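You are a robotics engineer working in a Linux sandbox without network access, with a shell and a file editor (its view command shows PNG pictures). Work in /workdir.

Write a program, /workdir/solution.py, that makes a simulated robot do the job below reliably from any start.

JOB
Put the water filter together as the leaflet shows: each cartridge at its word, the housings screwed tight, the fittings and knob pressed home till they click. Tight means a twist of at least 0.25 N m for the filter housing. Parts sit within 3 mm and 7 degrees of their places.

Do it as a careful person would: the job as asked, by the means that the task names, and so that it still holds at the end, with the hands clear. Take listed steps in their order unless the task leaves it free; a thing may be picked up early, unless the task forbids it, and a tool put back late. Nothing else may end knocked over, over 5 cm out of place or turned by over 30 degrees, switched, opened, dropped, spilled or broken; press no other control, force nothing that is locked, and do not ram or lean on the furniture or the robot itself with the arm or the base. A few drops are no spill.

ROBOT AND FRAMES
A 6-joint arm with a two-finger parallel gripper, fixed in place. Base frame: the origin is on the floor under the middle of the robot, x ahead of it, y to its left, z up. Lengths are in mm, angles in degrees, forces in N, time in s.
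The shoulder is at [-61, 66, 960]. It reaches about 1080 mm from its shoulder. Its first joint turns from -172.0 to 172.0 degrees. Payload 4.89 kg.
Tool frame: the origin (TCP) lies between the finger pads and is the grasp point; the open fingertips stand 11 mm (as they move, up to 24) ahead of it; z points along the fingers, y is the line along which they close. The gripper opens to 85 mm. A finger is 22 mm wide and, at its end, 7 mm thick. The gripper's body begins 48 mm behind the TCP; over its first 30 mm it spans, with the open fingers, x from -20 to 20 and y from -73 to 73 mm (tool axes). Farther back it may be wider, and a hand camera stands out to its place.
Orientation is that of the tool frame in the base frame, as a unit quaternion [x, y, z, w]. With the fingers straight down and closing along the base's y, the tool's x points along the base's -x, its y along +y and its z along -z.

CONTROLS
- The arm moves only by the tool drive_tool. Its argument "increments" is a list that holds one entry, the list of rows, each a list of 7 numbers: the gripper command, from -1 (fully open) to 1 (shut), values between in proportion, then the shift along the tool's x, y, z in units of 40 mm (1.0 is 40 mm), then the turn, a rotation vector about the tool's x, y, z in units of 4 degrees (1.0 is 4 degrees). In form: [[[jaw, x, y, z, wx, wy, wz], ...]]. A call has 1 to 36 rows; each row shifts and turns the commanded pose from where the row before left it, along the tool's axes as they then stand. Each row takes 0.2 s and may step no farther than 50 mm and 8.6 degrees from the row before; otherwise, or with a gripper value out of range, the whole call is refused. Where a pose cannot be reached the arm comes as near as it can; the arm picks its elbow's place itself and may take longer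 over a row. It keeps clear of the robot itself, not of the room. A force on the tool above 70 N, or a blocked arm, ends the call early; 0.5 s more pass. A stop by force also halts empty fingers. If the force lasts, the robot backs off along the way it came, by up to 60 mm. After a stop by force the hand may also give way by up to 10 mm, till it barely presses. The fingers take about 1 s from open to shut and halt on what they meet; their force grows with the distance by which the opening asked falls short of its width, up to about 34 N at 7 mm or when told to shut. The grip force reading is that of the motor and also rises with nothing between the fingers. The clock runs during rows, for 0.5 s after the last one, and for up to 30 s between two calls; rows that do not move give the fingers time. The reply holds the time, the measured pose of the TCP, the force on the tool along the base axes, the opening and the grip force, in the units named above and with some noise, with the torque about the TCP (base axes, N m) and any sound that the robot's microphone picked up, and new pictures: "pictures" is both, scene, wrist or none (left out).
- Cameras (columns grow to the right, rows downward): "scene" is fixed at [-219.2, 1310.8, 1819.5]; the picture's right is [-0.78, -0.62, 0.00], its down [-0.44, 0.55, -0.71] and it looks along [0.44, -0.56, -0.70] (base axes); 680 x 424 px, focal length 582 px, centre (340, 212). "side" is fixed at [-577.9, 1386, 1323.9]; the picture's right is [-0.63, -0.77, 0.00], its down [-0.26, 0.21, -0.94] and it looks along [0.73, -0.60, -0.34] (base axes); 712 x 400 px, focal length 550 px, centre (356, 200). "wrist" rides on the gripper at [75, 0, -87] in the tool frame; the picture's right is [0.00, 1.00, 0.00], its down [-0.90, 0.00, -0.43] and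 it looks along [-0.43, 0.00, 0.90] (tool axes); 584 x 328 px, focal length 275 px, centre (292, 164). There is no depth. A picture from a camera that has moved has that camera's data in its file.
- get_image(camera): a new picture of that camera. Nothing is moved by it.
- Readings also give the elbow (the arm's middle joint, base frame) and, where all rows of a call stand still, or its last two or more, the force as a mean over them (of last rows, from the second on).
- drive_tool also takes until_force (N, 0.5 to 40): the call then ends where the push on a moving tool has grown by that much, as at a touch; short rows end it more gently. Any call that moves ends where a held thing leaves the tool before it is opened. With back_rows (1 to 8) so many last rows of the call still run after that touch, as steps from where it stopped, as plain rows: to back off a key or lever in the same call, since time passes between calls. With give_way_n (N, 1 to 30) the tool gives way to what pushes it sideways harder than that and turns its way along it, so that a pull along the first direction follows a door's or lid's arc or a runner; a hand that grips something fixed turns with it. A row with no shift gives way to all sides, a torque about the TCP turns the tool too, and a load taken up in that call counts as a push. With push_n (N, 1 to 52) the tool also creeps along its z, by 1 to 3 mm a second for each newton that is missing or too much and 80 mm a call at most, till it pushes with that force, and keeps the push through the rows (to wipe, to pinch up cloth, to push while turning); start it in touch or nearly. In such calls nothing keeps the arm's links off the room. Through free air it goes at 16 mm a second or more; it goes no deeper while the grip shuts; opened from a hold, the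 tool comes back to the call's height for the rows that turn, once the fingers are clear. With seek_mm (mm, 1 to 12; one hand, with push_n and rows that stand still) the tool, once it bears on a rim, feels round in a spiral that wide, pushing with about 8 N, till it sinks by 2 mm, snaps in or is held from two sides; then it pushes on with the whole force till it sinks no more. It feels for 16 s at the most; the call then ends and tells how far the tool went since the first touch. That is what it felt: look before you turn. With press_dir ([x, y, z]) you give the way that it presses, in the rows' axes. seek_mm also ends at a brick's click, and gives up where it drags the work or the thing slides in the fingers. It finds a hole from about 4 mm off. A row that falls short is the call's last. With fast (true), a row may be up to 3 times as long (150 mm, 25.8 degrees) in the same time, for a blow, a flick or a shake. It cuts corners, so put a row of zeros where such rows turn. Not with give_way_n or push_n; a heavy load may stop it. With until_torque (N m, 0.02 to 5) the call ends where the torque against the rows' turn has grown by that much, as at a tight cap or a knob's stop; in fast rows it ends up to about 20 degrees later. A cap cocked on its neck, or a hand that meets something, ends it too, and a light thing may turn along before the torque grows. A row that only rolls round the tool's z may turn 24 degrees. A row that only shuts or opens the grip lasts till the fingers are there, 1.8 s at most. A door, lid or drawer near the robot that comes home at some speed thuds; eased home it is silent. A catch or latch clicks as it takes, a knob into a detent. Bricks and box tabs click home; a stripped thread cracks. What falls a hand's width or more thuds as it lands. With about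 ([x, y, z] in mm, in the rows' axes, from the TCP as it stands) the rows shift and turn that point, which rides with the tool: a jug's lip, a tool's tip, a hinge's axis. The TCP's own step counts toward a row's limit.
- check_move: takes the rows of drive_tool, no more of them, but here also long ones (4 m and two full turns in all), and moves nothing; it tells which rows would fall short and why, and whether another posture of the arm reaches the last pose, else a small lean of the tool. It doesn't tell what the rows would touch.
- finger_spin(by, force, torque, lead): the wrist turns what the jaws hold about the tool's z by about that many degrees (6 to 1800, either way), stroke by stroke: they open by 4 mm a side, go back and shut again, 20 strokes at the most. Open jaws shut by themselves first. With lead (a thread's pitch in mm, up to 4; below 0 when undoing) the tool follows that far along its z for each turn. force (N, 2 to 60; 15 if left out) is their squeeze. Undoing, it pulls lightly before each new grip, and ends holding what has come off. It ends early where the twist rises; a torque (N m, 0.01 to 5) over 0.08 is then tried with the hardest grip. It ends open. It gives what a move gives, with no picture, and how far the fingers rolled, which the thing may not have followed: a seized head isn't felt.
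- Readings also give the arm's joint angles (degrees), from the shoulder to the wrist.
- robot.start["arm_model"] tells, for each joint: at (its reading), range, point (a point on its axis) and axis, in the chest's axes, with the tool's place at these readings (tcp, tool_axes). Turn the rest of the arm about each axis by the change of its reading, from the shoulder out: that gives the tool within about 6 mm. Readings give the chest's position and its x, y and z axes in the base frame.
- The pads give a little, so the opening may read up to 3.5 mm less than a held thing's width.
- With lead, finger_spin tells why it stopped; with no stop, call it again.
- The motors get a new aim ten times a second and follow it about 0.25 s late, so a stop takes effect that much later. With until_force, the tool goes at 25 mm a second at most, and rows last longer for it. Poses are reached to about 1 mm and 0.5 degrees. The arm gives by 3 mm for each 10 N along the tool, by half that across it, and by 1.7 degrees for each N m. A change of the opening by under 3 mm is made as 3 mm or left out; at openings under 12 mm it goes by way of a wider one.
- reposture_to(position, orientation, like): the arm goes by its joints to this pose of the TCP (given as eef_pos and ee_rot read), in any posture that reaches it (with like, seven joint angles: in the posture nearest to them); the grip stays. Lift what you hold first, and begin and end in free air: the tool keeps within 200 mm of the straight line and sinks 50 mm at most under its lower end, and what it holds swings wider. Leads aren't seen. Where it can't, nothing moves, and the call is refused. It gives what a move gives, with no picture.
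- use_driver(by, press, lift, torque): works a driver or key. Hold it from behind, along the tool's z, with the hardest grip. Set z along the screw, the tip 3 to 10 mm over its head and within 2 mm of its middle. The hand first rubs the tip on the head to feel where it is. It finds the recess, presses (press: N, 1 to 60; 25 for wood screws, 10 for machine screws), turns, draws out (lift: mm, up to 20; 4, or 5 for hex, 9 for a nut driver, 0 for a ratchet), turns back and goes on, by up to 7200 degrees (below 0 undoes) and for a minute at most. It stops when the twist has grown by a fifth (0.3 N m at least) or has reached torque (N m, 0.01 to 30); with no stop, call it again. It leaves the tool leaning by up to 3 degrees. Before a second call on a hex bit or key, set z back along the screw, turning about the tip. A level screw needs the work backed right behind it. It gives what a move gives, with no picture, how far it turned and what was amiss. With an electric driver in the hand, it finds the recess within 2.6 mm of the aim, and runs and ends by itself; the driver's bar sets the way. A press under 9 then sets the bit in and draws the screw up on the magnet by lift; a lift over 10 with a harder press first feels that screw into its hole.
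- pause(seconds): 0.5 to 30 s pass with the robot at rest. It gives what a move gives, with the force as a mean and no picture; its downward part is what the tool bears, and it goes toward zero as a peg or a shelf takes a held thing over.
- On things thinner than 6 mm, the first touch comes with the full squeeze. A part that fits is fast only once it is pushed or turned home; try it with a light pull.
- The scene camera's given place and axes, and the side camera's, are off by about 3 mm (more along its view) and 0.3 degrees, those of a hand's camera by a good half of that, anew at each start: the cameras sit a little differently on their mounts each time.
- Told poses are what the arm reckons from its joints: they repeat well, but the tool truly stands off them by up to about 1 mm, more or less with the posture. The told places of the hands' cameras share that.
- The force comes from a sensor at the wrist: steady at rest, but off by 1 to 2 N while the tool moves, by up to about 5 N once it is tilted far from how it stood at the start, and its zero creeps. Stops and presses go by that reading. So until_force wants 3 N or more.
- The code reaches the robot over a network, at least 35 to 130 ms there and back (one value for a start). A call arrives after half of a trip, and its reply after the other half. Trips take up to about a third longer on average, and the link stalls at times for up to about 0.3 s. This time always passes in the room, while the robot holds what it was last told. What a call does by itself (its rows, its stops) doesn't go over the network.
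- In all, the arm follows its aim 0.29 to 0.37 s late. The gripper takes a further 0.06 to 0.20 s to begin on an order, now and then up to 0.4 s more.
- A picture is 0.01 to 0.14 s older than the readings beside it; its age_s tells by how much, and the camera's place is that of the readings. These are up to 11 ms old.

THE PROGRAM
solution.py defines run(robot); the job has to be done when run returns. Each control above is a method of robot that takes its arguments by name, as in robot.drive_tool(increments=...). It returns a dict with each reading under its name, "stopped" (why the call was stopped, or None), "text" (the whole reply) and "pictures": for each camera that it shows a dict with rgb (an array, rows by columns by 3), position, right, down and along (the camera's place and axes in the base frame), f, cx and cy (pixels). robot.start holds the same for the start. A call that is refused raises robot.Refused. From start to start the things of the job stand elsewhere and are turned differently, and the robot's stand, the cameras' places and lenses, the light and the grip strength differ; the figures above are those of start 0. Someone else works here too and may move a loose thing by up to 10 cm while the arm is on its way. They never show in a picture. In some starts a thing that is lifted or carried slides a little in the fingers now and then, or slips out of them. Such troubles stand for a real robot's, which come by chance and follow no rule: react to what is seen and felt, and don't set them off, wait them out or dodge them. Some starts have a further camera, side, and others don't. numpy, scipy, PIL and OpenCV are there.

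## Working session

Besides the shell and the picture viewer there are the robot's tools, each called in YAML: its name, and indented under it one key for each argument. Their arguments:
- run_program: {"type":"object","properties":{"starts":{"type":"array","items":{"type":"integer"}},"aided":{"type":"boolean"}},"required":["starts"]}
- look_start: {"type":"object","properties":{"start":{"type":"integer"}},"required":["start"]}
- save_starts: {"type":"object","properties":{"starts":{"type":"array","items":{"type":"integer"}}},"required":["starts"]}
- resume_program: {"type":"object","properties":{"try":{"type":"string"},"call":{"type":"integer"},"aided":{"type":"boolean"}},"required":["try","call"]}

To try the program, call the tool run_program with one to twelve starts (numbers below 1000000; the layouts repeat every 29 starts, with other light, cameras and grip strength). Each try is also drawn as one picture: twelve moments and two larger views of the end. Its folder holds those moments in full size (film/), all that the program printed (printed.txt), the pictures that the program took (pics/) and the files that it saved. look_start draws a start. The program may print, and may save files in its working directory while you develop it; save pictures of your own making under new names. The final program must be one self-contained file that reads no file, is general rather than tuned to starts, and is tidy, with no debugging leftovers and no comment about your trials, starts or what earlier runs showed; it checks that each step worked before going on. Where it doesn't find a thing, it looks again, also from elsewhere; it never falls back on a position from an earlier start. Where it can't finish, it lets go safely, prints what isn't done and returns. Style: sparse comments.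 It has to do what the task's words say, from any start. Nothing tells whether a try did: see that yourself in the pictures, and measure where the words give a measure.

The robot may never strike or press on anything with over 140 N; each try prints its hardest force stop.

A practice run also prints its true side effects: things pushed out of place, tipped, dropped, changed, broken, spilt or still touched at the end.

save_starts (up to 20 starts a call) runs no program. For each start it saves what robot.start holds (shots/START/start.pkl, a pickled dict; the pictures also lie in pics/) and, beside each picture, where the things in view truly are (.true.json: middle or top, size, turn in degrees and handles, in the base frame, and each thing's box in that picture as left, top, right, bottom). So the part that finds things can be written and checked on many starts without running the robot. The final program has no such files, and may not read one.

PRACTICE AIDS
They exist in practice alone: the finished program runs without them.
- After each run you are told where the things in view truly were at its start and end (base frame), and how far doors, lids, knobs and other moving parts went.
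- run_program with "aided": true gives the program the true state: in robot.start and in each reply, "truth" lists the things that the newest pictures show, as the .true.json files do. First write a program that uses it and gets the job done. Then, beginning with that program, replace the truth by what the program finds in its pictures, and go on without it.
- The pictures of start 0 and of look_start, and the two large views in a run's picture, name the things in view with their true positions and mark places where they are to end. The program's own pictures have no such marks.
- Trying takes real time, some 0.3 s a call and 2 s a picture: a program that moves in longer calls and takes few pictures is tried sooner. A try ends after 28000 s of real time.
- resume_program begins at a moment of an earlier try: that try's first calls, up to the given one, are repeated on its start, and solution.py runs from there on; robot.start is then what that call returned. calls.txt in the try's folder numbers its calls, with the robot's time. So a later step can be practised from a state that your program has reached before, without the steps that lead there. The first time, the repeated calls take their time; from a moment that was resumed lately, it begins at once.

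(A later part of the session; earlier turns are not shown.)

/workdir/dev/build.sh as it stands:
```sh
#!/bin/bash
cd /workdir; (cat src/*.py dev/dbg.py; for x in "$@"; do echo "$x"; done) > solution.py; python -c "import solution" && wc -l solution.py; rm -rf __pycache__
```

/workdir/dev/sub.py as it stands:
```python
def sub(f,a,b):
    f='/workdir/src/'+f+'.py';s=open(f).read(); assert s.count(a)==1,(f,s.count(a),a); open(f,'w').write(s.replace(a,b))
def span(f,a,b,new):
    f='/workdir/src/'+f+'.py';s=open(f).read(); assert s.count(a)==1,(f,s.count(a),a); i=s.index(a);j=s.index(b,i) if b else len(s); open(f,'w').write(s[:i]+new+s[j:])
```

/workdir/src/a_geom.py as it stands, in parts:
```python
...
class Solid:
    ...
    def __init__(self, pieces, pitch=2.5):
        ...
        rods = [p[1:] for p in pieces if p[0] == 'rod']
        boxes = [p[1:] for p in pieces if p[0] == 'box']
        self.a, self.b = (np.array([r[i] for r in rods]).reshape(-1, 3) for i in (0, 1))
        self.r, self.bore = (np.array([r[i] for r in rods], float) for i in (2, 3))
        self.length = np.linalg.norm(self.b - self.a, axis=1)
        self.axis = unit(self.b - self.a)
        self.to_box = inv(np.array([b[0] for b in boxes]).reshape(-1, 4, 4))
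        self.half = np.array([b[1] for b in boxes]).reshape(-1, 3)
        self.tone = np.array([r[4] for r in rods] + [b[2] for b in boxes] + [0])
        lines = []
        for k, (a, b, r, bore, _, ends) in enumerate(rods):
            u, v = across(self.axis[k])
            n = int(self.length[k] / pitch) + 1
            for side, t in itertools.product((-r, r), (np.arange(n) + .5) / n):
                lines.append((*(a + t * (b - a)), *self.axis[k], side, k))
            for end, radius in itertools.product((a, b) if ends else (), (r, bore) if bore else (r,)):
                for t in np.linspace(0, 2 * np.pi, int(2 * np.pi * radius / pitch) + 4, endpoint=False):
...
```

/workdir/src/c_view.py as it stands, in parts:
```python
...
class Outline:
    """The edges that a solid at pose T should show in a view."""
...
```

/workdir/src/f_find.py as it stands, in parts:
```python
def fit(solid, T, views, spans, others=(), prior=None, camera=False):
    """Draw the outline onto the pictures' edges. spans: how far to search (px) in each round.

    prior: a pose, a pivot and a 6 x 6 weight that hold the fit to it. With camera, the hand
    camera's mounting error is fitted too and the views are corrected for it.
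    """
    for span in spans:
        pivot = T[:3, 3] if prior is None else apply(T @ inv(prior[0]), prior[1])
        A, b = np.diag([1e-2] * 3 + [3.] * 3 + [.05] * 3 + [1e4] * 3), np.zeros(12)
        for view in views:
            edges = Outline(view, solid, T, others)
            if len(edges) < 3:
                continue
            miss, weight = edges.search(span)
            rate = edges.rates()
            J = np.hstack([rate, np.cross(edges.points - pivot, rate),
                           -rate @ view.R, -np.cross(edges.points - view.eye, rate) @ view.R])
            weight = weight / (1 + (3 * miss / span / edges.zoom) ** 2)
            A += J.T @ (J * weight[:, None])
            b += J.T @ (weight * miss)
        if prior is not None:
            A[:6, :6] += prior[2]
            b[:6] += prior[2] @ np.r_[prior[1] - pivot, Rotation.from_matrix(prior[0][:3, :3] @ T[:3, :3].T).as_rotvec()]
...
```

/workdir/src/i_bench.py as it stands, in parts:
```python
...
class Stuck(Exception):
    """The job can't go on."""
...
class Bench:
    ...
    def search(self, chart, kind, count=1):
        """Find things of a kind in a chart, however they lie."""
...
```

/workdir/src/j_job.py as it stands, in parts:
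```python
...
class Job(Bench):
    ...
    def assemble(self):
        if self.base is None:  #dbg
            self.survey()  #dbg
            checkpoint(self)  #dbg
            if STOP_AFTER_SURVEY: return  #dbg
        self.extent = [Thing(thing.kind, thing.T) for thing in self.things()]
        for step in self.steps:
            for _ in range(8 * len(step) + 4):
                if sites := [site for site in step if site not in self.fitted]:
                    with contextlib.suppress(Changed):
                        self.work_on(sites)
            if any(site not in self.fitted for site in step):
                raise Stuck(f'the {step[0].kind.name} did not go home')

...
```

```bash
cd /workdir; cat runs/022_start60/log.txt | cut -c1-220; ls runs/022_start60 runs/022_start60/pics | head -80
```

```text
view 0 [166. 562. 987.] 0.0
view 1 [ 561.  174. 1005.] 4.6
view 2 [ 401.  141. 1004.] 6.4
view 3 [ 390.  321. 1003.] 8.2
view 4 [ 571.  320. 1006.] 10.0
view 5 [ 581.  467. 1005.] 11.7
view 6 [ 392.  501. 1003.] 13.7
view 7 [ 402.  670. 1003.] 15.5
view 8 [ 552.  670. 1007.] 17.2
view 9 [562. 769. 995.] 19.2
view 10 [444. 781. 987.] 20.8
view 11 [426. 564. 949.] 25.0
view 12 [425. 560. 950.] 30.4
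survey [('leaf', 1.0), ('bloc', 0.67), ('rack', 0.56), ('hous', 0.76), ('hous', 0.66), ('hous', 0.63), ('mine', 0.7), ('carb', 0.68), ('silt', 0.78), ('seal', 0.87), ('seal', 0.86), ('seal', 0.82), ('link', 0.81), ('link
checkpoint 0 30.4
CARRY seal (array([ -69. , -162.9,   12. ]), 'tilt', 0.0, 'yaw', -5.3) to (array([-86.,  32.,  28.]), 'tilt', 0.0, 'yaw', -15.0) seated cost 11.6 gape 24.5 tilts [0. 0.]
view 13 [274. 605. 868.] 58.2
confirm seal 0.83 [ 0.2 -0.  -0. ] 8.6
CARRY seal (array([ -69. , -162.7,   12. ]), 'tilt', 0.0, 'yaw', -13.9) to (array([-86.,  32.,  28.]), 'tilt', 0.0, 'yaw', -30.0) seated cost 11.6 gape 24.5 tilts [0. 0.]
view 14 [277. 607. 868.] 60.0
confirm seal 0.79 [ 0.1 -0.3 -0. ] 2.9
view 15 [278. 608. 808.] 61.8
confirm seal 0.81 [-0.1  0.3 -0. ] 9.0
CARRY seal (array([ -68.9, -162.7,   12. ]), 'tilt', 0.0, 'yaw', -2.0) to (array([-86.,  32.,  28.]), 'tilt', 0.0, 'yaw', -15.0) seated cost 11.6 gape 24.5 tilts [0. 0.]
view 16 [276. 606. 868.] 63.6
confirm seal 0.82 [ 0.3 -0.  -0. ] 3.2
view 17 [277. 607. 809.] 65.4
confirm seal 0.82 [-0.4  0.1 -0. ] 0.4
pick seal short 0.4 None opening 6.8 6.5 F [-0.03  0.37  0.33]
view 18 [278. 607. 778.] 69.5
held 0.8 [-0.3 -0.7 -0. ][-0.  -0.1  0.8]
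bring True 12 None 6.4
view 19 [465. 622. 826.] 73.0
load seal 0.89 [ 0.1 -0.1  0.1][-0.3 -0.2  0. ] slid 0.9 [ 0.1 -0.1  0.1][-0.3 -0.3  0.1]
base 0.76 580 [ 0.   0.4 -0.4] -0.07
insert seal 0 height 16.2 stopped in row 10: the force on the tool changed by as much as was asked; the commanded pose now lies on the row's line, as far along as the tool got [-0.1  0.2  0.9] []
view 20 [465. 622. 890.] 81.9
base 0.72 822 [ 0.  -0.2  0.1] -0.01
seated seal 0.64 82 [ 0.1 10.2  0.2  0. ]
view 21 [459. 647. 858.] 85.2
base 0.72 571 [ 0.1 -0.2 -0.2] -0.03
seated seal 0.59 81 [0.2 6.7 0.2 0. ]
press seal 7 [0.4 0.1 0.8] stopped in row 12: the force on the tool changed by as much as was asked; the commanded pose now lies on the row's line, as far along as the tool got [0.3 0.3 1. ] []
view 22 [458. 647. 864.] 92.4
base 0.76 574 [ 0.1  0.  -0. ] 0.02
seated seal 0.93 28 [ 0.  -1.1  0.   0. ]
DONE seal 92.4
checkpoint 1 92.4
CARRY seal (array([  19.1, -157.1,   11.7]), 'tilt', 0.1, 'yaw', -15.2) to (array([ 0., 32., 28.]), 'tilt', 0.0, 'yaw', 15.0) seated cost 11.6 gape 24.5 tilts [0. 0.]
view 23 [276. 516. 868.] 96.0
confirm seal 0.83 [ 0.6 -0.3 -0. ] 5.3
view 24 [278. 516. 808.] 97.8
confirm seal 0.8 [-0.3  0.4 -0. ] 11.1
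CARRY seal (array([  19. , -156.8,   11.7]), 'tilt', 0.1, 'yaw', -21.1) to (array([ 0., 32., 28.]), 'tilt', 0.0, 'yaw', -0.0) seated cost 11.6 gape 24.5 tilts [0. 0.]
view 25 [279. 518. 868.] 99.6
confirm seal 0.81 [-0.  0. -0.] 6.6
view 26 [277. 517. 808.] 101.2
confirm seal 0.81 [ 0.3  0.1 -0. ] 2.7
pick seal short 0.6 None opening 6.8 6.5 F [ 0.02 -0.2   0.36]
view 27 [278. 517. 779.] 105.2
held 0.77 [ 0.5 -0.8 -0. ][-0.3 -0.3 -1.4]
bring True 12 None 6.4
view 28 [476. 543. 826.] 109.0
load seal 0.86 [ 0.  -0.1  0. ][-0.7 -0.3 -0.2] slid 0.88 [ 0.1 -0.2  0. ][-0.9 -0.5 -0.2]
base 0.64 623 [-0.1  0.1  0. ] -0.0
insert seal 0 height 15.5 stopped in row 10: the force on the tool changed by as much as was asked; the commanded pose now lies on the row's line, as far along as the tool got [ 0.5 -0.1  0.8] []
view 29 [476. 545. 890.] 118.5
base 0.72 862 [-0.1  0.2 -0. ] 0.03
seated seal 0.77 59 [0.1 1.7 0.1 0. ]
DONE seal 118.5
checkpoint 2 118.5
CARRY seal (array([ 106.6, -151.6,   11.7]), 'tilt', 0.1, 'yaw', 1.2) to (array([86., 32., 28.]), 'tilt', 0.0, 'yaw', 15.0) seated cost 11.6 gape 24.5 tilts [0. 0.]
view 30 [282. 429. 869.] 121.8
confirm seal 0.82 [ 0.1 -0.3 -0. ] 5.5
view 31 [280. 429. 809.] 123.6
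confirm seal 0.81 [ 0.7  0.1 -0. ] 1.8
pick seal short 1.2 None opening 6.4 6.5 F [-0.17  0.07  0.08]
view 32 [280. 428. 779.] 127.4
held 0.81 [-0.2 -0.7  0. ][-0.  -0.1  0.6]
bring True 12 None 6.4
view 33 [471. 453. 827.] 131.0
load seal 0.88 [0. 0. 0.][-0.  -0.1  0. ] slid 0.88 [0. 0. 0.][-0.  -0.2  0.1]
base 0.69 568 [ 0.1 -0.  -0.1] -0.01
insert seal 0 height 15.0 None [-1.2 -1.3  5.3] []
view 34 [471. 453. 887.] 139.7
base 0.73 900 [-0.1  0.  -0.1] -0.0
seated seal 0.66 60 [0.2 2.3 0.2 0. ]
DONE seal 139.7
checkpoint 3 139.7
CARRY silt cartridge (array([-81.3, 129.6,   0.3]), 'tilt', 0.1, 'yaw', 60.4) to (array([-86.,  32.,  28.]), 'tilt', 0.0, 'yaw', 30.0) seated cost 1.2 gape 55.0 tilts [0. 0.]
view 35 [555. 642. 921.] 144.4
confirm silt cartridge 0.89 [0.1 0.  0. ] 6.3
view 36 [555. 642. 861.] 146.1
confirm silt cartridge 0.86 [-0.2 -0.2 -0. ] 7.0
CARRY silt cartridge (array([-81.2, 129.5,   0.3]), 'tilt', 0.1, 'yaw', 73.7) to (array([-86.,  32.,  28.]), 'tilt', 0.0, 'yaw', 45.0) seated cost 1.2 gape 55.0 tilts [0. 0.]
view 37 [555. 642. 921.] 148.5
confirm silt cartridge 0.87 [ 0.3 -0.1  0. ] 14.9
CARRY silt cartridge (array([-81.1, 129.8,   0.3]), 'tilt', 0.1, 'yaw', 58.8) to (array([-86.,  32.,  28.]), 'tilt', 0.0, 'yaw', 30.0) seated cost 1.2 gape 55.0 tilts [0. 0.]
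view 38 [555. 642. 921.] 150.7
confirm silt cartridge 0.86 [-0.  -0.1  0. ] 0.2
view 39 [556. 642. 861.] 152.6
confirm silt cartridge 0.86 [-0.2  0.1 -0. ] 8.8
CARRY silt cartridge (array([-81.1, 129.5,   0.3]), 'tilt', 0.1, 'yaw', 67.8) to (array([-86.,  32.,  28.]), 'tilt', 0.0, 'yaw', 30.0) seated cost 1.2 gape 55.0 tilts [0. 0.]
view 40 [556. 641. 921.] 154.9
confirm silt cartridge 0.87 [0.3 0.  0. ] 2.6
view 41 [556. 641. 861.] 156.6
confirm silt cartridge 0.87 [-0.3 -0.2 -0. ] 2.3
pick silt cartridge short 0.9 None opening 37.6 37 F [ 0.02 -0.26  0.64]
view 42 [556. 642. 822.] 161.4
held 0.78 [ 0.2  0.2 -0. ][ 0.2 -0.   0. ]
bring True 12 None 37.6
view 43 [459. 647. 890.] 165.1
load silt cartridge 0.76 [ 0.  -0.1 -0. ][ 0.3  0.1 -0. ] slid 0.76 [ 0.  -0.1 -0. ][ 0.3  0.1 -0. ]
base 0.69 439 [ 0.2 -0.2  0. ] 0.0
insert silt cartridge 0 height -0.2 None [-0.3 -0.3  3.8] []
view 44 [460. 645. 936.] 176.7
base 0.71 432 [0.1 0.  0.1] 0.03
seated silt cartridge 0.83 281 [0.  0.1 0.1 0. ]
DONE silt cartridge 176.7
checkpoint 4 176.7
CARRY carbon cartridge (array([-181.6, -136.7,   -0.1]), 'tilt', 0.1, 'yaw', 43.8) to (array([ 0., 32., 28.]), 'tilt', 0.0, 'yaw', 30.0) seated cost 1.2 gape 55.0 tilts [0. 0.]
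view 45 [289. 742. 920.] 181.0
confirm carbon cartridge 0.92 [ 0.1 -0.2  0. ] 24.4
CARRY carbon cartridge (array([-181.4, -136.6,   -0.1]), 'tilt', 0.1, 'yaw', 19.4) to (array([ 0., 32., 28.]), 'tilt', 0.0, 'yaw', 30.0) seated cost 1.2 gape 55.0 tilts [0. 0.]
view 46 [289. 742. 920.] 183.7
confirm carbon cartridge 0.9 [0. 0. 0.] 21.2
CARRY carbon cartridge (array([-181.4, -136.6,   -0.1]), 'tilt', 0.1, 'yaw', -1.8) to (array([ 0., 32., 28.]), 'tilt', 0.0, 'yaw', 15.0) seated cost 1.2 gape 55.0 tilts [0. 0.]
view 47 [289. 742. 920.] 185.7
confirm carbon cartridge 0.91 [-0.1  0.1  0. ] 30.6
CARRY carbon cartridge (array([-181.5, -136.7,   -0.1]), 'tilt', 0.1, 'yaw', -32.4) to (array([ 0., 32., 28.]), 'tilt', 0.0, 'yaw', -15.0) seated cost 1.2 gape 55.0 tilts [0. 0.]
view 48 [289. 742. 920.] 187.9
confirm carbon cartridge 0.89 [ 0.1 -0.2  0. ] 40.1
CARRY carbon cartridge (array([-181.3, -136.6,   -0.1]), 'tilt', 0.1, 'yaw', -72.5) to (array([ 0., 32., 28.]), 'tilt', 0.0, 'yaw', -120.0) seated cost 1.2 gape 55.0 tilts [0. 0.]
view 49 [289. 742. 921.] 191.5
confirm carbon cartridge 0.56 [ 0.2 -0.6 -0. ] 31.9
CARRY carbon cartridge (array([-180.7, -136.4,   -0.1]), 'tilt', 0.1, 'yaw', -40.6) to (array([-0., 32., 28.]), 'tilt', 0.0, 'yaw', -30.0) seated cost 1.2 gape 55.0 tilts [0. 0.]
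view 50 [289. 742. 920.] 195.0
confirm carbon cartridge 0.89 [-0.2  0.7  0. ] 32.8
CARRY carbon cartridge (array([-181.4, -136.6,   -0.1]), 'tilt', 0.1, 'yaw', -73.4) to (array([ 0., 32., 28.]), 'tilt', 0.0, 'yaw', -120.0) seated cost 1.2 gape 55.0 tilts [0. 0.]
view 51 [289. 742. 921.] 198.2
confirm carbon cartridge 0.57 [ 0.1 -0.7 -0. ] 33.1
CARRY carbon cartridge (array([-180.8, -136.5,   -0.1]), 'tilt', 0.1, 'yaw', -40.3) to (array([ 0., 32., 28.]), 'tilt', 0.0, 'yaw', -30.0) seated cost 1.2 gape 55.0 tilts [0. 0.]
view 52 [289. 742. 921.] 201.3
confirm carbon cartridge 0.91 [-0.1  0.6  0. ] 37.6
CARRY carbon cartridge (array([-181.4, -136.6,   -0.1]), 'tilt', 0.1, 'yaw', -78.0) to (array([ 0., 32., 28.]), 'tilt', 0.0, 'yaw', -135.0) seated cost 1.2 gape 55.0 tilts [0. 0.]
view 53 [289. 742. 921.] 205.0
confirm carbon cartridge 0.66 [ 0.1 -0.4  0. ] 22.3
CARRY carbon cartridge (array([-181. , -136.5,   -0.1]), 'tilt', 0.1, 'yaw', -55.7) to (array([ 0., 32., 28.]), 'tilt', 0.0, 'yaw', -105.0) seated cost 1.2 gape 55.0 tilts [0. 0.]
view 54 [289. 742. 921.] 206.8
confirm carbon cartridge 0.6 [-0.  0. -0.] 35.3
CARRY carbon cartridge (array([-181. , -136.5,   -0.1]), 'tilt', 0.1, 'yaw', -20.4) to (array([ 0., 32., 28.]), 'tilt', 0.0, 'yaw', -15.0) seated cost 1.2 gape 55.0 tilts [0. 0.]
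view 55 [289. 742. 921.] 210.2
confirm carbon cartridge 0.9 [-0.2  0.3  0. ] 42.3
CARRY carbon cartridge (array([-181.3, -136.8,   -0.1]), 'tilt', 0.1, 'yaw', -62.7) to (array([ 0., 32., 28.]), 'tilt', 0.0, 'yaw', -105.0) seated cost 1.2 gape 55.0 tilts [0. 0.]
view 56 [289. 742. 920.] 213.4
confirm carbon cartridge 0.75 [ 0.1 -0.4  0. ] 17.0
CARRY carbon cartridge (array([-180.9, -136.6,   -0.1]), 'tilt', 0.1, 'yaw', -45.7) to (array([ 0., 32., 28.]), 'tilt', 0.0, 'yaw', -90.0) seated cost 1.2 gape 55.0 tilts [0. 0.]
view 57 [289. 742. 920.] 215.6
confirm carbon cartridge 0.53 [-0. -0. -0.] 52.8
CARRY carbon cartridge (array([-180.9, -136.6,   -0.1]), 'tilt', 0.1, 'yaw', 7.1) to (array([ 0., 32., 28.]), 'tilt', 0.0, 'yaw', 15.0) seated cost 1.2 gape 55.0 tilts [0. 0.]
view 58 [289. 742. 921.] 218.8
confirm carbon cartridge 0.91 [0.1 0.4 0. ] 37.2
CARRY carbon cartridge (array([-181.3, -136.5,   -0.1]), 'tilt', 0.1, 'yaw', -30.1) to (array([ 0., 32., 28.]), 'tilt', 0.0, 'yaw', -15.0) seated cost 1.2 gape 55.0 tilts [0. 0.]
view 59 [289. 742. 921.] 221.1
confirm carbon cartridge 0.9 [-0.1 -0.   0. ] 38.4
CARRY carbon cartridge (array([-181.2, -136.7,   -0.1]), 'tilt', 0.1, 'yaw', -68.6) to (array([ 0., 32., 28.]), 'tilt', 0.0, 'yaw', -120.0) seated cost 1.2 gape 55.0 tilts [0. 0.]
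view 60 [289. 743. 921.] 225.2
confirm carbon cartridge 0.58 [-0.  -0.1 -0. ] 41.5
CARRY carbon cartridge (array([-181.2, -136.6,   -0.1]), 'tilt', 0.1, 'yaw', -27.1) to (array([ 0., 32., 28.]), 'tilt', 0.0, 'yaw', -15.0) seated cost 1.2 gape 55.0 tilts [0. 0.]
view 61 [289. 742. 920.] 228.7
confirm carbon cartridge 0.9 [0.  0.1 0. ] 20.3
CARRY carbon cartridge (array([-181.3, -136.6,   -0.1]), 'tilt', 0.1, 'yaw', -47.3) to (array([ 0., 32., 28.]), 'tilt', 0.0, 'yaw', -90.0) seated cost 1.2 gape 55.0 tilts [0. 0.]
view 62 [289. 742. 921.] 232.2
confirm carbon cartridge 0.55 [ 0.1 -0.5 -0. ] 35.7
CARRY carbon cartridge (array([-180.8, -136.5,   -0.1]), 'tilt', 0.1, 'yaw', -11.6) to (array([ 0., 32., 28.]), 'tilt', 0.0, 'yaw', 0.0) seated cost 1.2 gape 55.0 tilts [0. 0.]
view 63 [289. 741. 921.] 235.9
confirm carbon cartridge 0.9 [-0.   0.6  0. ] 34.9
CARRY carbon cartridge (array([-181.3, -136.6,   -0.1]), 'tilt', 0.1, 'yaw', -46.5) to (array([ 0., 32., 28.]), 'tilt', 0.0, 'yaw', -90.0) seated cost 1.2 gape 55.0 tilts [0. 0.]
view 64 [289. 742. 921.] 239.3
confirm carbon cartridge 0.66 [ 0.  -0.3  0. ] 28.4
CARRY carbon cartridge (array([-181. , -136.5,   -0.1]), 'tilt', 0.1, 'yaw', -18.1) to (array([ 0., 32., 28.]), 'tilt', 0.0, 'yaw', -0.0) seated cost 1.2 gape 55.0 tilts [0. 0.]
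view 65 [289. 741. 920.] 242.8
confirm carbon cartridge 0.9 [-0.   0.2  0. ] 32.3
CARRY carbon cartridge (array([-181.1, -136.5,   -0.1]), 'tilt', 0.1, 'yaw', -50.4) to (array([ 0., 32., 28.]), 'tilt', 0.0, 'yaw', -90.0) seated cost 1.2 gape 55.0 tilts [0. 0.]
view 66 [289. 742. 920.] 246.8
confirm carbon cartridge 0.57 [-0.1 -0.3 -0. ] 34.8
CARRY carbon cartridge (array([-180.9, -136.6,   -0.1]), 'tilt', 0.1, 'yaw', -15.6) to (array([ 0., 32., 28.]), 'tilt', 0.0, 'yaw', 0.0) seated cost 1.2 gape 55.0 tilts [0. 0.]
view 67 [289. 741. 920.] 250.3
confirm carbon cartridge 0.91 [0.1 0.6 0. ] 29.2
runs/022_start60:
calls.txt
film
film.png
log.txt
pics
printed.txt
solution.py
state00.pkl
state01.pkl
state02.pkl
state03.pkl
state04.pkl

runs/022_start60/pics:
000_scene.json
000_scene.png
000_side.json
000_side.png
000_wrist.json
000_wrist.png
001_wrist.json
001_wrist.png
002_wrist.json
002_wrist.png
004_wrist.json
004_wrist.png
005_wrist.json
005_wrist.png
006_wrist.json
006_wrist.png
008_wrist.json
008_wrist.png
009_wrist.json
009_wrist.png
010_wrist.json
010_wrist.png
012_wrist.json
012_wrist.png
013_wrist.json
013_wrist.png
014_wrist.json
014_wrist.png
016_wrist.json
016_wrist.png
018_wrist.json
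018_wrist.png
020_wrist.json
020_wrist.png
021_wrist.json
021_wrist.png
022_wrist.json
022_wrist.png
024_wrist.json
024_wrist.png
026_wrist.json
026_wrist.png
028_wrist.json
028_wrist.png
033_wrist.json
033_wrist.png
035_wrist.json
035_wrist.png
039_wrist.json
039_wrist.png
041_wrist.json
041_wrist.png
042_wrist.json
042_wrist.png
044_wrist.json
044_wrist.png
045_wrist.json
045_wrist.png
048_wrist.json
048_wrist.png
049_wrist.json
049_wrist.png
054_wrist.json
054_wrist.png
056_wrist.json
```

```bash
cd /workdir; cat runs/022_start63/log.txt | cut -c1-220 | grep -v '^view'; cat runs/022_start60/calls.txt | cut -c1-150 | tail -70
```

```text
survey [('leaf', 1.0), ('bloc', 0.75), ('rack', 0.46), ('hous', 0.61), ('hous', 0.6), ('hous', 0.57), ('mine', 0.65), ('carb', 0.59), ('silt', 0.85), ('seal', 0.79), ('seal', 0.81), ('seal', 0.79), ('link', 0.73), ('link
admit spout 0.56 False (array([295.1, -12.8,  23.4]), 'tilt', 101.0, 'yaw', -11.7)
checkpoint 0 64.8
CARRY seal (array([ -45.1, -153. ,   12. ]), 'tilt', 0.0, 'yaw', -0.5) to (array([-86.,  32.,  28.]), 'tilt', 0.0, 'yaw', -0.0) seated cost 11.6 gape 24.5 tilts [0. 0.]
confirm seal 0.78 [ 0.7 -1.3  0. ] 2.1
confirm seal 0.75 [-1.1  0.4  0. ] 9.7
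CARRY seal (array([ -44.7, -152.1,   12. ]), 'tilt', 0.0, 'yaw', 7.0) to (array([-86.,  32.,  28.]), 'tilt', 0.0, 'yaw', 0.0) seated cost 11.6 gape 24.5 tilts [0. 0.]
confirm seal 0.8 [ 0.  -0.6  0. ] 3.4
confirm seal 0.72 [0.2 0.6 0. ] 5.9
pick seal short 0.3 None opening 6.5 6.5 F [0.57 0.27 0.99]
held 0.71 [-0.4 -1.5 -0. ][-0.1 -0.1  1.2]
bring True 10 None 6.5
load seal 0.86 [ 0.  -0.4  0. ][-0.9 -0.3  0.1] slid 0.83 [ 0.1 -0.3  0.1][-0.5 -3.5 -0. ]
base 0.76 691 [0.9 0.1 0.8] -0.0
insert seal 0 height 15.2 stopped in row 8: the force on the tool changed by as much as was asked; the commanded pose now lies on the row's line, as far along as the tool got [-0.3  1.   1.5] []
base 0.76 963 [-0.4  0.2  0.6] 0.03
seated seal 0.85 59 [0.1 0.2 0.  0. ]
DONE seal 90.0
checkpoint 1 90.0
CARRY seal (array([  42.2, -157.3,   12.2]), 'tilt', 0.1, 'yaw', 6.5) to (array([ 0., 32., 28.]), 'tilt', 0.0, 'yaw', 15.0) seated cost 11.6 gape 24.5 tilts [0. 0.]
confirm seal 0.75 [-0.9 -1.   0. ] 1.8
confirm seal 0.78 [ 0.1 -0.2  0. ] 8.0
CARRY seal (array([  42.9, -156.1,   12.2]), 'tilt', 0.1, 'yaw', 0.3) to (array([ 0., 32., 28.]), 'tilt', 0.0, 'yaw', 15.0) seated cost 11.6 gape 24.5 tilts [0. 0.]
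confirm seal 0.8 [-0.1  0.6  0. ] 0.6
confirm seal 0.79 [ 0.1 -0.7  0. ] 13.9
CARRY seal (array([  42.9, -156. ,   12.2]), 'tilt', 0.1, 'yaw', -13.0) to (array([ 0., 32., 28.]), 'tilt', 0.0, 'yaw', 15.0) seated cost 11.6 gape 24.5 tilts [0. 0.]
confirm seal 0.78 [-0.1  0.1  0. ] 1.8
confirm seal 0.79 [-0.2  0.2  0. ] 0.8
pick seal short 0.5 None opening 6.5 6.5 F [0.27 1.18 0.9 ]
held 0.75 [-0.1 -1.6 -0. ][-0.  -0.1  0.3]
bring True 12 None 6.5
load seal 0.88 [-0.  -0.4 -0. ][-0.4 -0.3  0.1] slid 0.88 [ 0.  -0.5  0. ][-0.6 -0.4 -0. ]
base 0.74 713 [0.4 0.1 0.6] -0.03
insert seal 0 height 15.1 None [-0.2  1.9  4.7] []
base 0.76 888 [-0.2 -0.   0.8] -0.0
seated seal 0.83 59 [0.  0.9 0.  0. ]
DONE seal 116.3
checkpoint 2 116.3
CARRY seal (array([ 130. , -161.7,   12.2]), 'tilt', 0.1, 'yaw', 10.1) to (array([86., 32., 28.]), 'tilt', 0.0, 'yaw', 30.0) seated cost 11.6 gape 24.5 tilts [0. 0.]
confirm seal 0.79 [-1.3 -1.   0. ] 4.9
confirm seal 0.77 [-0.1  0.4  0. ] 0.2
pick seal short 1.0 None opening 6.5 6.5 F [-0.04  1.07  0.68]
held 0.76 [-1.  -1.6 -0. ][ 0.  -0.1  2.4]
bring True 12 None 6.5
load seal 0.88 [-0.1 -0.2 -0. ][ 0.1 -0.2  0.2] slid 0.88 [-0.  -0.2 -0. ][ 0.  -0.4  0.2]
base 0.69 529 [ 0.1 -0.1  0.5] 0.01
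insert seal 0 height 14.7 stopped in row 10: the force on the tool changed by as much as was asked; the commanded pose now lies on the row's line, as far along as the tool got [-0.5  0.9  0.4] []
base 0.72 877 [-0.  -0.2  0.6] -0.02
seated seal 0.85 30 [ 0.1 -1.   0.1  0. ]
DONE seal 136.8
checkpoint 3 136.8
CARRY silt cartridge (array([-210.5,  122.2,   -0.2]), 'tilt', 0.1, 'yaw', -9.6) to (array([-86.,  32.,  28.]), 'tilt', 0.0, 'yaw', 15.0) seated cost 1.4 gape 55.0 tilts [15. 15.]
confirm silt cartridge 0.8 [-0.5 -0.7  0. ] 9.8
CARRY silt cartridge (array([-210. ,  122.9,   -0.2]), 'tilt', 0.1, 'yaw', 0.1) to (array([-86.,  32.,  28.]), 'tilt', 0.0, 'yaw', 30.0) seated cost 1.4 gape 55.0 tilts [15. 15.]
confirm silt cartridge 0.78 [-0.3  0.1  0. ] 11.2
CARRY silt cartridge (array([-209.7,  122.8,   -0.2]), 'tilt', 0.1, 'yaw', 11.3) to (array([-86.,  32.,  28.]), 'tilt', 0.0, 'yaw', 30.0) seated cost 1.4 gape 55.0 tilts [15. 15.]
confirm silt cartridge 0.78 [-0.  -0.3  0. ] 14.3
CARRY silt cartridge (array([-209.6,  123.1,   -0.2]), 'tilt', 0.1, 'yaw', 25.7) to (array([-86.,  32.,  28.]), 'tilt', 0.0, 'yaw', 30.0) seated cost 1.4 gape 55.0 tilts [15. 15.]
confirm silt cartridge 0.81 [ 0.1 -0.3  0. ] 6.6
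confirm silt cartridge 0.81 [ 0.9 -0.   0. ] 1.2
pick silt cartridge short 0.5 None opening 37.2 37 F [1.27 0.49 0.65]
held 0.75 [ 0.1 -0.5 -0.2][-0.1  0.3 -0. ]
bring True 8 None 37.2
load silt cartridge 0.8 [ 0.1 -0.1 -0.2][0.  0.1 0. ] slid 0.8 [ 0.8 -0.1 -1.2][ 0.1 -0.2 -0.1]
base 0.73 378 [0.5 0.3 0.7] 0.03
insert silt cartridge 0 height -0.5 None [0.  2.  4.5] []
base 0.73 473 [ 0.  -0.4  0.5] -0.02
seated silt cartridge 0.78 295 [0.1 0.6 0.4 0. ]
DONE silt cartridge 169.6
checkpoint 4 169.6
CARRY carbon cartridge (array([-181.8, -167.4,    0.3]), 'tilt', 0.1, 'yaw', 3.4) to (array([-0., 32., 28.]), 'tilt', 0.0, 'yaw', 15.0) seated cost 1.2 gape 55.0 tilts [0. 0.]
confirm carbon cartridge 0.85 [-0.4 -0.4  0. ] 25.5
CARRY carbon cartridge (array([-181.4, -167. ,    0.3]), 'tilt', 0.1, 'yaw', 28.9) to (array([ 0., 32., 28.]), 'tilt', 0.0, 'yaw', 30.0) seated cost 1.2 gape 55.0 tilts [0. 0.]
confirm carbon cartridge 0.85 [-0.2  0.2  0. ] 17.2
CARRY carbon cartridge (array([-181.2, -167.2,    0.3]), 'tilt', 0.1, 'yaw', 46.1) to (array([ 0., 32., 28.]), 'tilt', 0.0, 'yaw', 45.0) seated cost 1.2 gape 55.0 tilts [0. 0.]
confirm carbon cartridge 0.84 [ 0.4 -0.1  0. ] 9.6
CARRY carbon cartridge (array([-181.6, -167. ,    0.3]), 'tilt', 0.1, 'yaw', 55.8) to (array([-0., 32., 28.]), 'tilt', 0.0, 'yaw', 45.0) seated cost 1.2 gape 55.0 tilts [0. 0.]
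confirm carbon cartridge 0.79 [-0.5  0.1  0. ] 6.7
confirm carbon cartridge 0.8 [ 0.6 -0.2  0. ] 27.5
CARRY carbon cartridge (array([-181.8, -166.8,    0.3]), 'tilt', 0.1, 'yaw', 89.9) to (array([-0., 32., 28.]), 'tilt', 0.0, 'yaw', 45.0) seated cost 1.2 gape 55.0 tilts [0. 0.]
confirm carbon cartridge 0.57 [-0.5  0.5 -0. ] 15.2
CARRY carbon cartridge (array([-181.3, -167.2,    0.3]), 'tilt', 0.1, 'yaw', 105.2) to (array([-0., 32., 28.]), 'tilt', 0.0, 'yaw', 60.0) seated cost 1.2 gape 55.0 tilts [0. 0.]
confirm carbon cartridge 0.54 [ 0.  -0.1 -0. ] 13.3
CARRY carbon cartridge (array([-181.3, -167.1,    0.3]), 'tilt', 0.1, 'yaw', 118.5) to (array([ 0., 32., 28.]), 'tilt', 0.0, 'yaw', 75.0) seated cost 1.2 gape 55.0 tilts [0. 0.]
confirm carbon cartridge 0.56 [ 0.1 -0.2 -0. ] 8.4
CARRY carbon cartridge (array([-181.5, -166.9,    0.3]), 'tilt', 0.1, 'yaw', 126.9) to (array([ 0., 32., 28.]), 'tilt', 0.0, 'yaw', 75.0) seated cost 1.2 gape 55.0 tilts [0. 0.]
confirm carbon cartridge 0.47 [-0.2  0.5 -0. ] 6.7
confirm carbon cartridge 0.51 [-0.1 -0.6 -0. ] 106.3
CARRY carbon cartridge (array([-181.3, -166.8,    0.3]), 'tilt', 0.1, 'yaw', -120.1) to (array([-0., 32., 28.]), 'tilt', 0.0, 'yaw', -150.0) seated cost 1.2 gape 55.0 tilts [0. 0.]
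confirm carbon cartridge 0.63 [0.6 0.1 0. ] 24.3
CARRY carbon cartridge (array([-181.8, -166.9,    0.3]), 'tilt', 0.1, 'yaw', -144.4) to (array([ 0., 32., 28.]), 'tilt', 0.0, 'yaw', -150.0) seated cost 1.2 gape 55.0 tilts [0. 0.]
confirm carbon cartridge 0.83 [-0.5  0.   0. ] 22.9
CARRY carbon cartridge (array([-181.3, -166.9,    0.3]), 'tilt', 0.1, 'yaw', -167.3) to (array([ 0., 32., 28.]), 'tilt', 0.0, 'yaw', -150.0) seated cost 1.2 gape 55.0 tilts [0. 0.]
confirm carbon cartridge 0.81 [ 0.1 -0.   0. ] 44.8
CARRY carbon cartridge (array([-181.3, -166.9,    0.3]), 'tilt', 0.1, 'yaw', 147.9) to (array([ 0., 32., 28.]), 'tilt', 0.0, 'yaw', 165.0) seated cost 1.2 gape 55.0 tilts [0. 0.]
confirm carbon cartridge 0.83 [-0.1  0.1  0. ] 45.2
CARRY carbon cartridge (array([-181.2, -167.1,    0.3]), 'tilt', 0.1, 'yaw', 102.7) to (array([ 0., 32., 28.]), 'tilt', 0.0, 'yaw', 45.0) seated cost 1.2 gape 55.0 tilts [0. 0.]
confirm carbon cartridge 0.46 [ 0.4  0.  -0. ] 21.8
CARRY carbon cartridge (array([-181.6, -167.1,    0.3]), 'tilt', 0.1, 'yaw', 124.5) to (array([ 0., 32., 28.]), 'tilt', 0.0, 'yaw', 75.0) seated cost 1.2 gape 55.0 tilts [0. 0.]
confirm carbon cartridge 0.53 [-0.3  0.1 -0. ] 13.4
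CARRY carbon cartridge (array([-181.4, -167.2,    0.3]), 'tilt', 0.1, 'yaw', 137.9) to (array([ 0., 32., 28.]), 'tilt', 0.0, 'yaw', 90.0) seated cost 1.2 gape 55.0 tilts [0. 0.]
confirm carbon cartridge 0.54 [ 0.1 -0.2 -0. ] 11.1
CARRY carbon cartridge (array([-181.5, -167. ,    0.3]), 'tilt', 0.1, 'yaw', 149.0) to (array([ 0., 32., 28.]), 'tilt', 0.0, 'yaw', 165.0) seated cost 1.2 gape 55.0 tilts [0. 0.]
confirm carbon cartridge 0.79 [ 0.1 -0.   0. ] 39.9
CARRY carbon cartridge (array([-181.6, -167.1,    0.3]), 'tilt', 0.1, 'yaw', 109.0) to (array([ 0., 32., 28.]), 'tilt', 0.0, 'yaw', 60.0) seated cost 1.2 gape 55.0 tilts [0. 0.]
confirm carbon cartridge 0.51 [-0.   0.1 -0. ] 10.0
CARRY carbon cartridge (array([-181.5, -167.2,    0.3]), 'tilt', 0.1, 'yaw', 119.0) to (array([-0., 32., 28.]), 'tilt', 0.0, 'yaw', 75.0) seated cost 1.2 gape 55.0 tilts [0. 0.]
confirm carbon cartridge 0.56 [-0.3 -0.3 -0. ] 9.0
CARRY carbon cartridge (array([-181.3, -166.8,    0.3]), 'tilt', 0.1, 'yaw', 128.0) to (array([ 0., 32., 28.]), 'tilt', 0.0, 'yaw', 75.0) seated cost 1.2 gape 55.0 tilts [0. 0.]
confirm carbon cartridge 0.46 [ 0.3  0.3 -0. ] 22.3
CARRY carbon cartridge (array([-181.6, -167.1,    0.3]), 'tilt', 0.1, 'yaw', 150.3) to (array([-0., 32., 28.]), 'tilt', 0.0, 'yaw', 165.0) seated cost 1.2 gape 55.0 tilts [0. 0.]
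confirm carbon cartridge 0.86 [-0.1  0.1  0. ] 58.7
CARRY carbon cartridge (array([-181.4, -167.3,    0.3]), 'tilt', 0.1, 'yaw', 91.6) to (array([-0., 32., 28.]), 'tilt', 0.0, 'yaw', 45.0) seated cost 1.2 gape 55.0 tilts [0. 0.]
confirm carbon cartridge 0.51 [-0.1 -0.4 -0. ] 19.2
CARRY carbon cartridge (array([-181.3, -166.9,    0.3]), 'tilt', 0.1, 'yaw', 110.8) to (array([-0., 32., 28.]), 'tilt', 0.0, 'yaw', 60.0) seated cost 1.2 gape 55.0 tilts [0. 0.]
confirm carbon cartridge 0.5 [ 0.1  0.4 -0. ] 17.4
CARRY carbon cartridge (array([-181.4, -167.3,    0.3]), 'tilt', 0.1, 'yaw', 128.1) to (array([ 0., 32., 28.]), 'tilt', 0.0, 'yaw', 75.0) seated cost 1.2 gape 55.0 tilts [0. 0.]
confirm carbon cartridge 0.47 [ 0.2 -0.3 -0. ] 31.8
17 65.4 s drive_tool
18 68.0 s drive_tool
19 69.5 s drive_tool
20 73.0 s drive_tool
21 75.0 s drive_tool
22 78.0 s drive_tool
23 79.4 s drive_tool
24 81.9 s drive_tool
25 85.2 s drive_tool
26 87.0 s drive_tool
27 90.0 s drive_tool
28 92.4 s drive_tool
29 96.0 s drive_tool
30 97.8 s drive_tool
31 99.6 s drive_tool
32 101.2 s drive_tool
33 103.6 s drive_tool
34 105.2 s drive_tool
35 109.0 s drive_tool
36 111.0 s drive_tool
37 114.1 s drive_tool
38 116.0 s drive_tool
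39 118.5 s drive_tool
40 121.8 s drive_tool
41 123.6 s drive_tool
42 126.0 s drive_tool
43 127.4 s drive_tool
44 131.0 s drive_tool
45 132.9 s drive_tool
46 135.8 s drive_tool
47 137.4 s drive_tool
48 139.7 s drive_tool
49 144.4 s drive_tool
50 146.1 s drive_tool
51 148.5 s drive_tool
52 150.7 s drive_tool
53 152.6 s drive_tool
54 154.9 s drive_tool
55 156.6 s drive_tool
56 159.3 s drive_tool
57 161.4 s drive_tool
58 165.1 s drive_tool
59 169.2 s drive_tool
60 172.8 s drive_tool
61 174.0 s drive_tool
62 176.7 s drive_tool
63 181.0 s drive_tool
64 183.7 s drive_tool
65 185.7 s drive_tool
66 187.9 s drive_tool
67 191.5 s drive_tool
68 195.0 s drive_tool
69 198.2 s drive_tool
70 201.3 s drive_tool
71 205.0 s drive_tool
72 206.8 s drive_tool
73 210.2 s drive_tool
74 213.4 s drive_tool
75 215.6 s drive_tool
76 218.8 s drive_tool
77 221.1 s drive_tool
78 225.2 s drive_tool
79 228.7 s drive_tool
80 232.2 s drive_tool
81 235.9 s drive_tool
82 239.3 s drive_tool
83 242.8 s drive_tool
84 246.8 s drive_tool
85 250.3 s drive_tool
86 252.1 s drive_tool
```

```bash
cd /workdir/dev; python - <<'E'
from sub import *
sub('a_geom',"""        self.tone = np.array(""","""        self.round = not boxes and not self.a[:, :2].any() and not self.b[:, :2].any()
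        self.tone = np.array(""")
sub('f_find',"""        for view in views:
            edges = Outline(view, solid, T, others)
            if len(edges) < 3:
                continue
            miss, weight = edges.search(span)
            rate""","""        A[3:6, 3:6] += 1e7 * solid.round * np.outer(T[:3, 2], T[:3, 2])
        for view in views:
            edges = Outline(view, solid, T, others)
            if len(edges) < 3:
                continue
            miss, weight = edges.search(span)
            rate""")
sub('j_job',"""            if any(site not in self.fitted for site in step):
                raise Stuck(f'the {step[0].kind.name} did not go home')""","""            for site in step:
                if site not in self.fitted:
                    raise Stuck(f'the {site.kind.name} did not go home')""")
E
cat > /workdir/dev/lg.sh <<'E'
#!/bin/bash
# compact log: lg.sh run start [from-pattern]
f=/workdir/runs/$1_start$2/log.txt
sed -n "/${3:-.}/,\$p" $f | grep -v '^view\|^checkpoint' | sed -e 's/stopped in row \([0-9]*\): the force on the tool changed by as much as was asked; the commanded pose now lies on the row.s line, as far along as the tool got/F@\1/' -e "s/array(//g; s/'//g; s/  */ /g; s/\[ /[/g" | cut -c1-${W:-170}
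E
chmod +x lg.sh; cat mont.py | head -40; cd ..; dev/build.sh
```

```text
import sys,cv2,numpy as np
out,cols,sc=sys.argv[1],int(sys.argv[2]),float(sys.argv[3])
ims=[cv2.imread(f) for f in sys.argv[4:]]
ims=[cv2.resize(i,None,fx=sc,fy=sc,interpolation=cv2.INTER_CUBIC if sc>1 else cv2.INTER_AREA) for i in ims]
h=max(i.shape[0] for i in ims);w=max(i.shape[1] for i in ims)
M=np.zeros((h*((len(ims)+cols-1)//cols),w*cols,3),np.uint8)
for k,(i,f) in enumerate(zip(ims,sys.argv[4:])):
    cv2.putText(i,f.split('/')[-1][:-4],(3,14),0,.5,(0,255,255),1)
    M[k//cols*h:k//cols*h+i.shape[0],k%cols*w:k%cols*w+i.shape[1]]=i
cv2.imwrite(out,M)
2202 solution.py
```

View /workdir/runs/022_start60/pics/024_wrist.png

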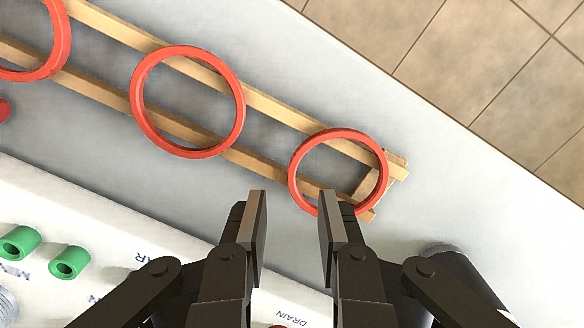

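```bash
cd /workdir; cat > dev/vw.sh <<'E'
#!/bin/bash
# vw.sh run start cols scale idx...
d=/workdir/runs/$1_start$2; c=$3; s=$4; shift 4
files=($(ls $d/pics/*_wrist.png | sort -V)); sel=(); for i in "$@"; do sel+=("${files[$i]}"); done
rm -f /tmp/v.png; python /workdir/dev/mont.py /tmp/v.png $c $s "${sel[@]}"
E
chmod +x dev/vw.sh; dev/vw.sh 022 60 2 1.0 20 21 22 29
```

```text
(no output)
```

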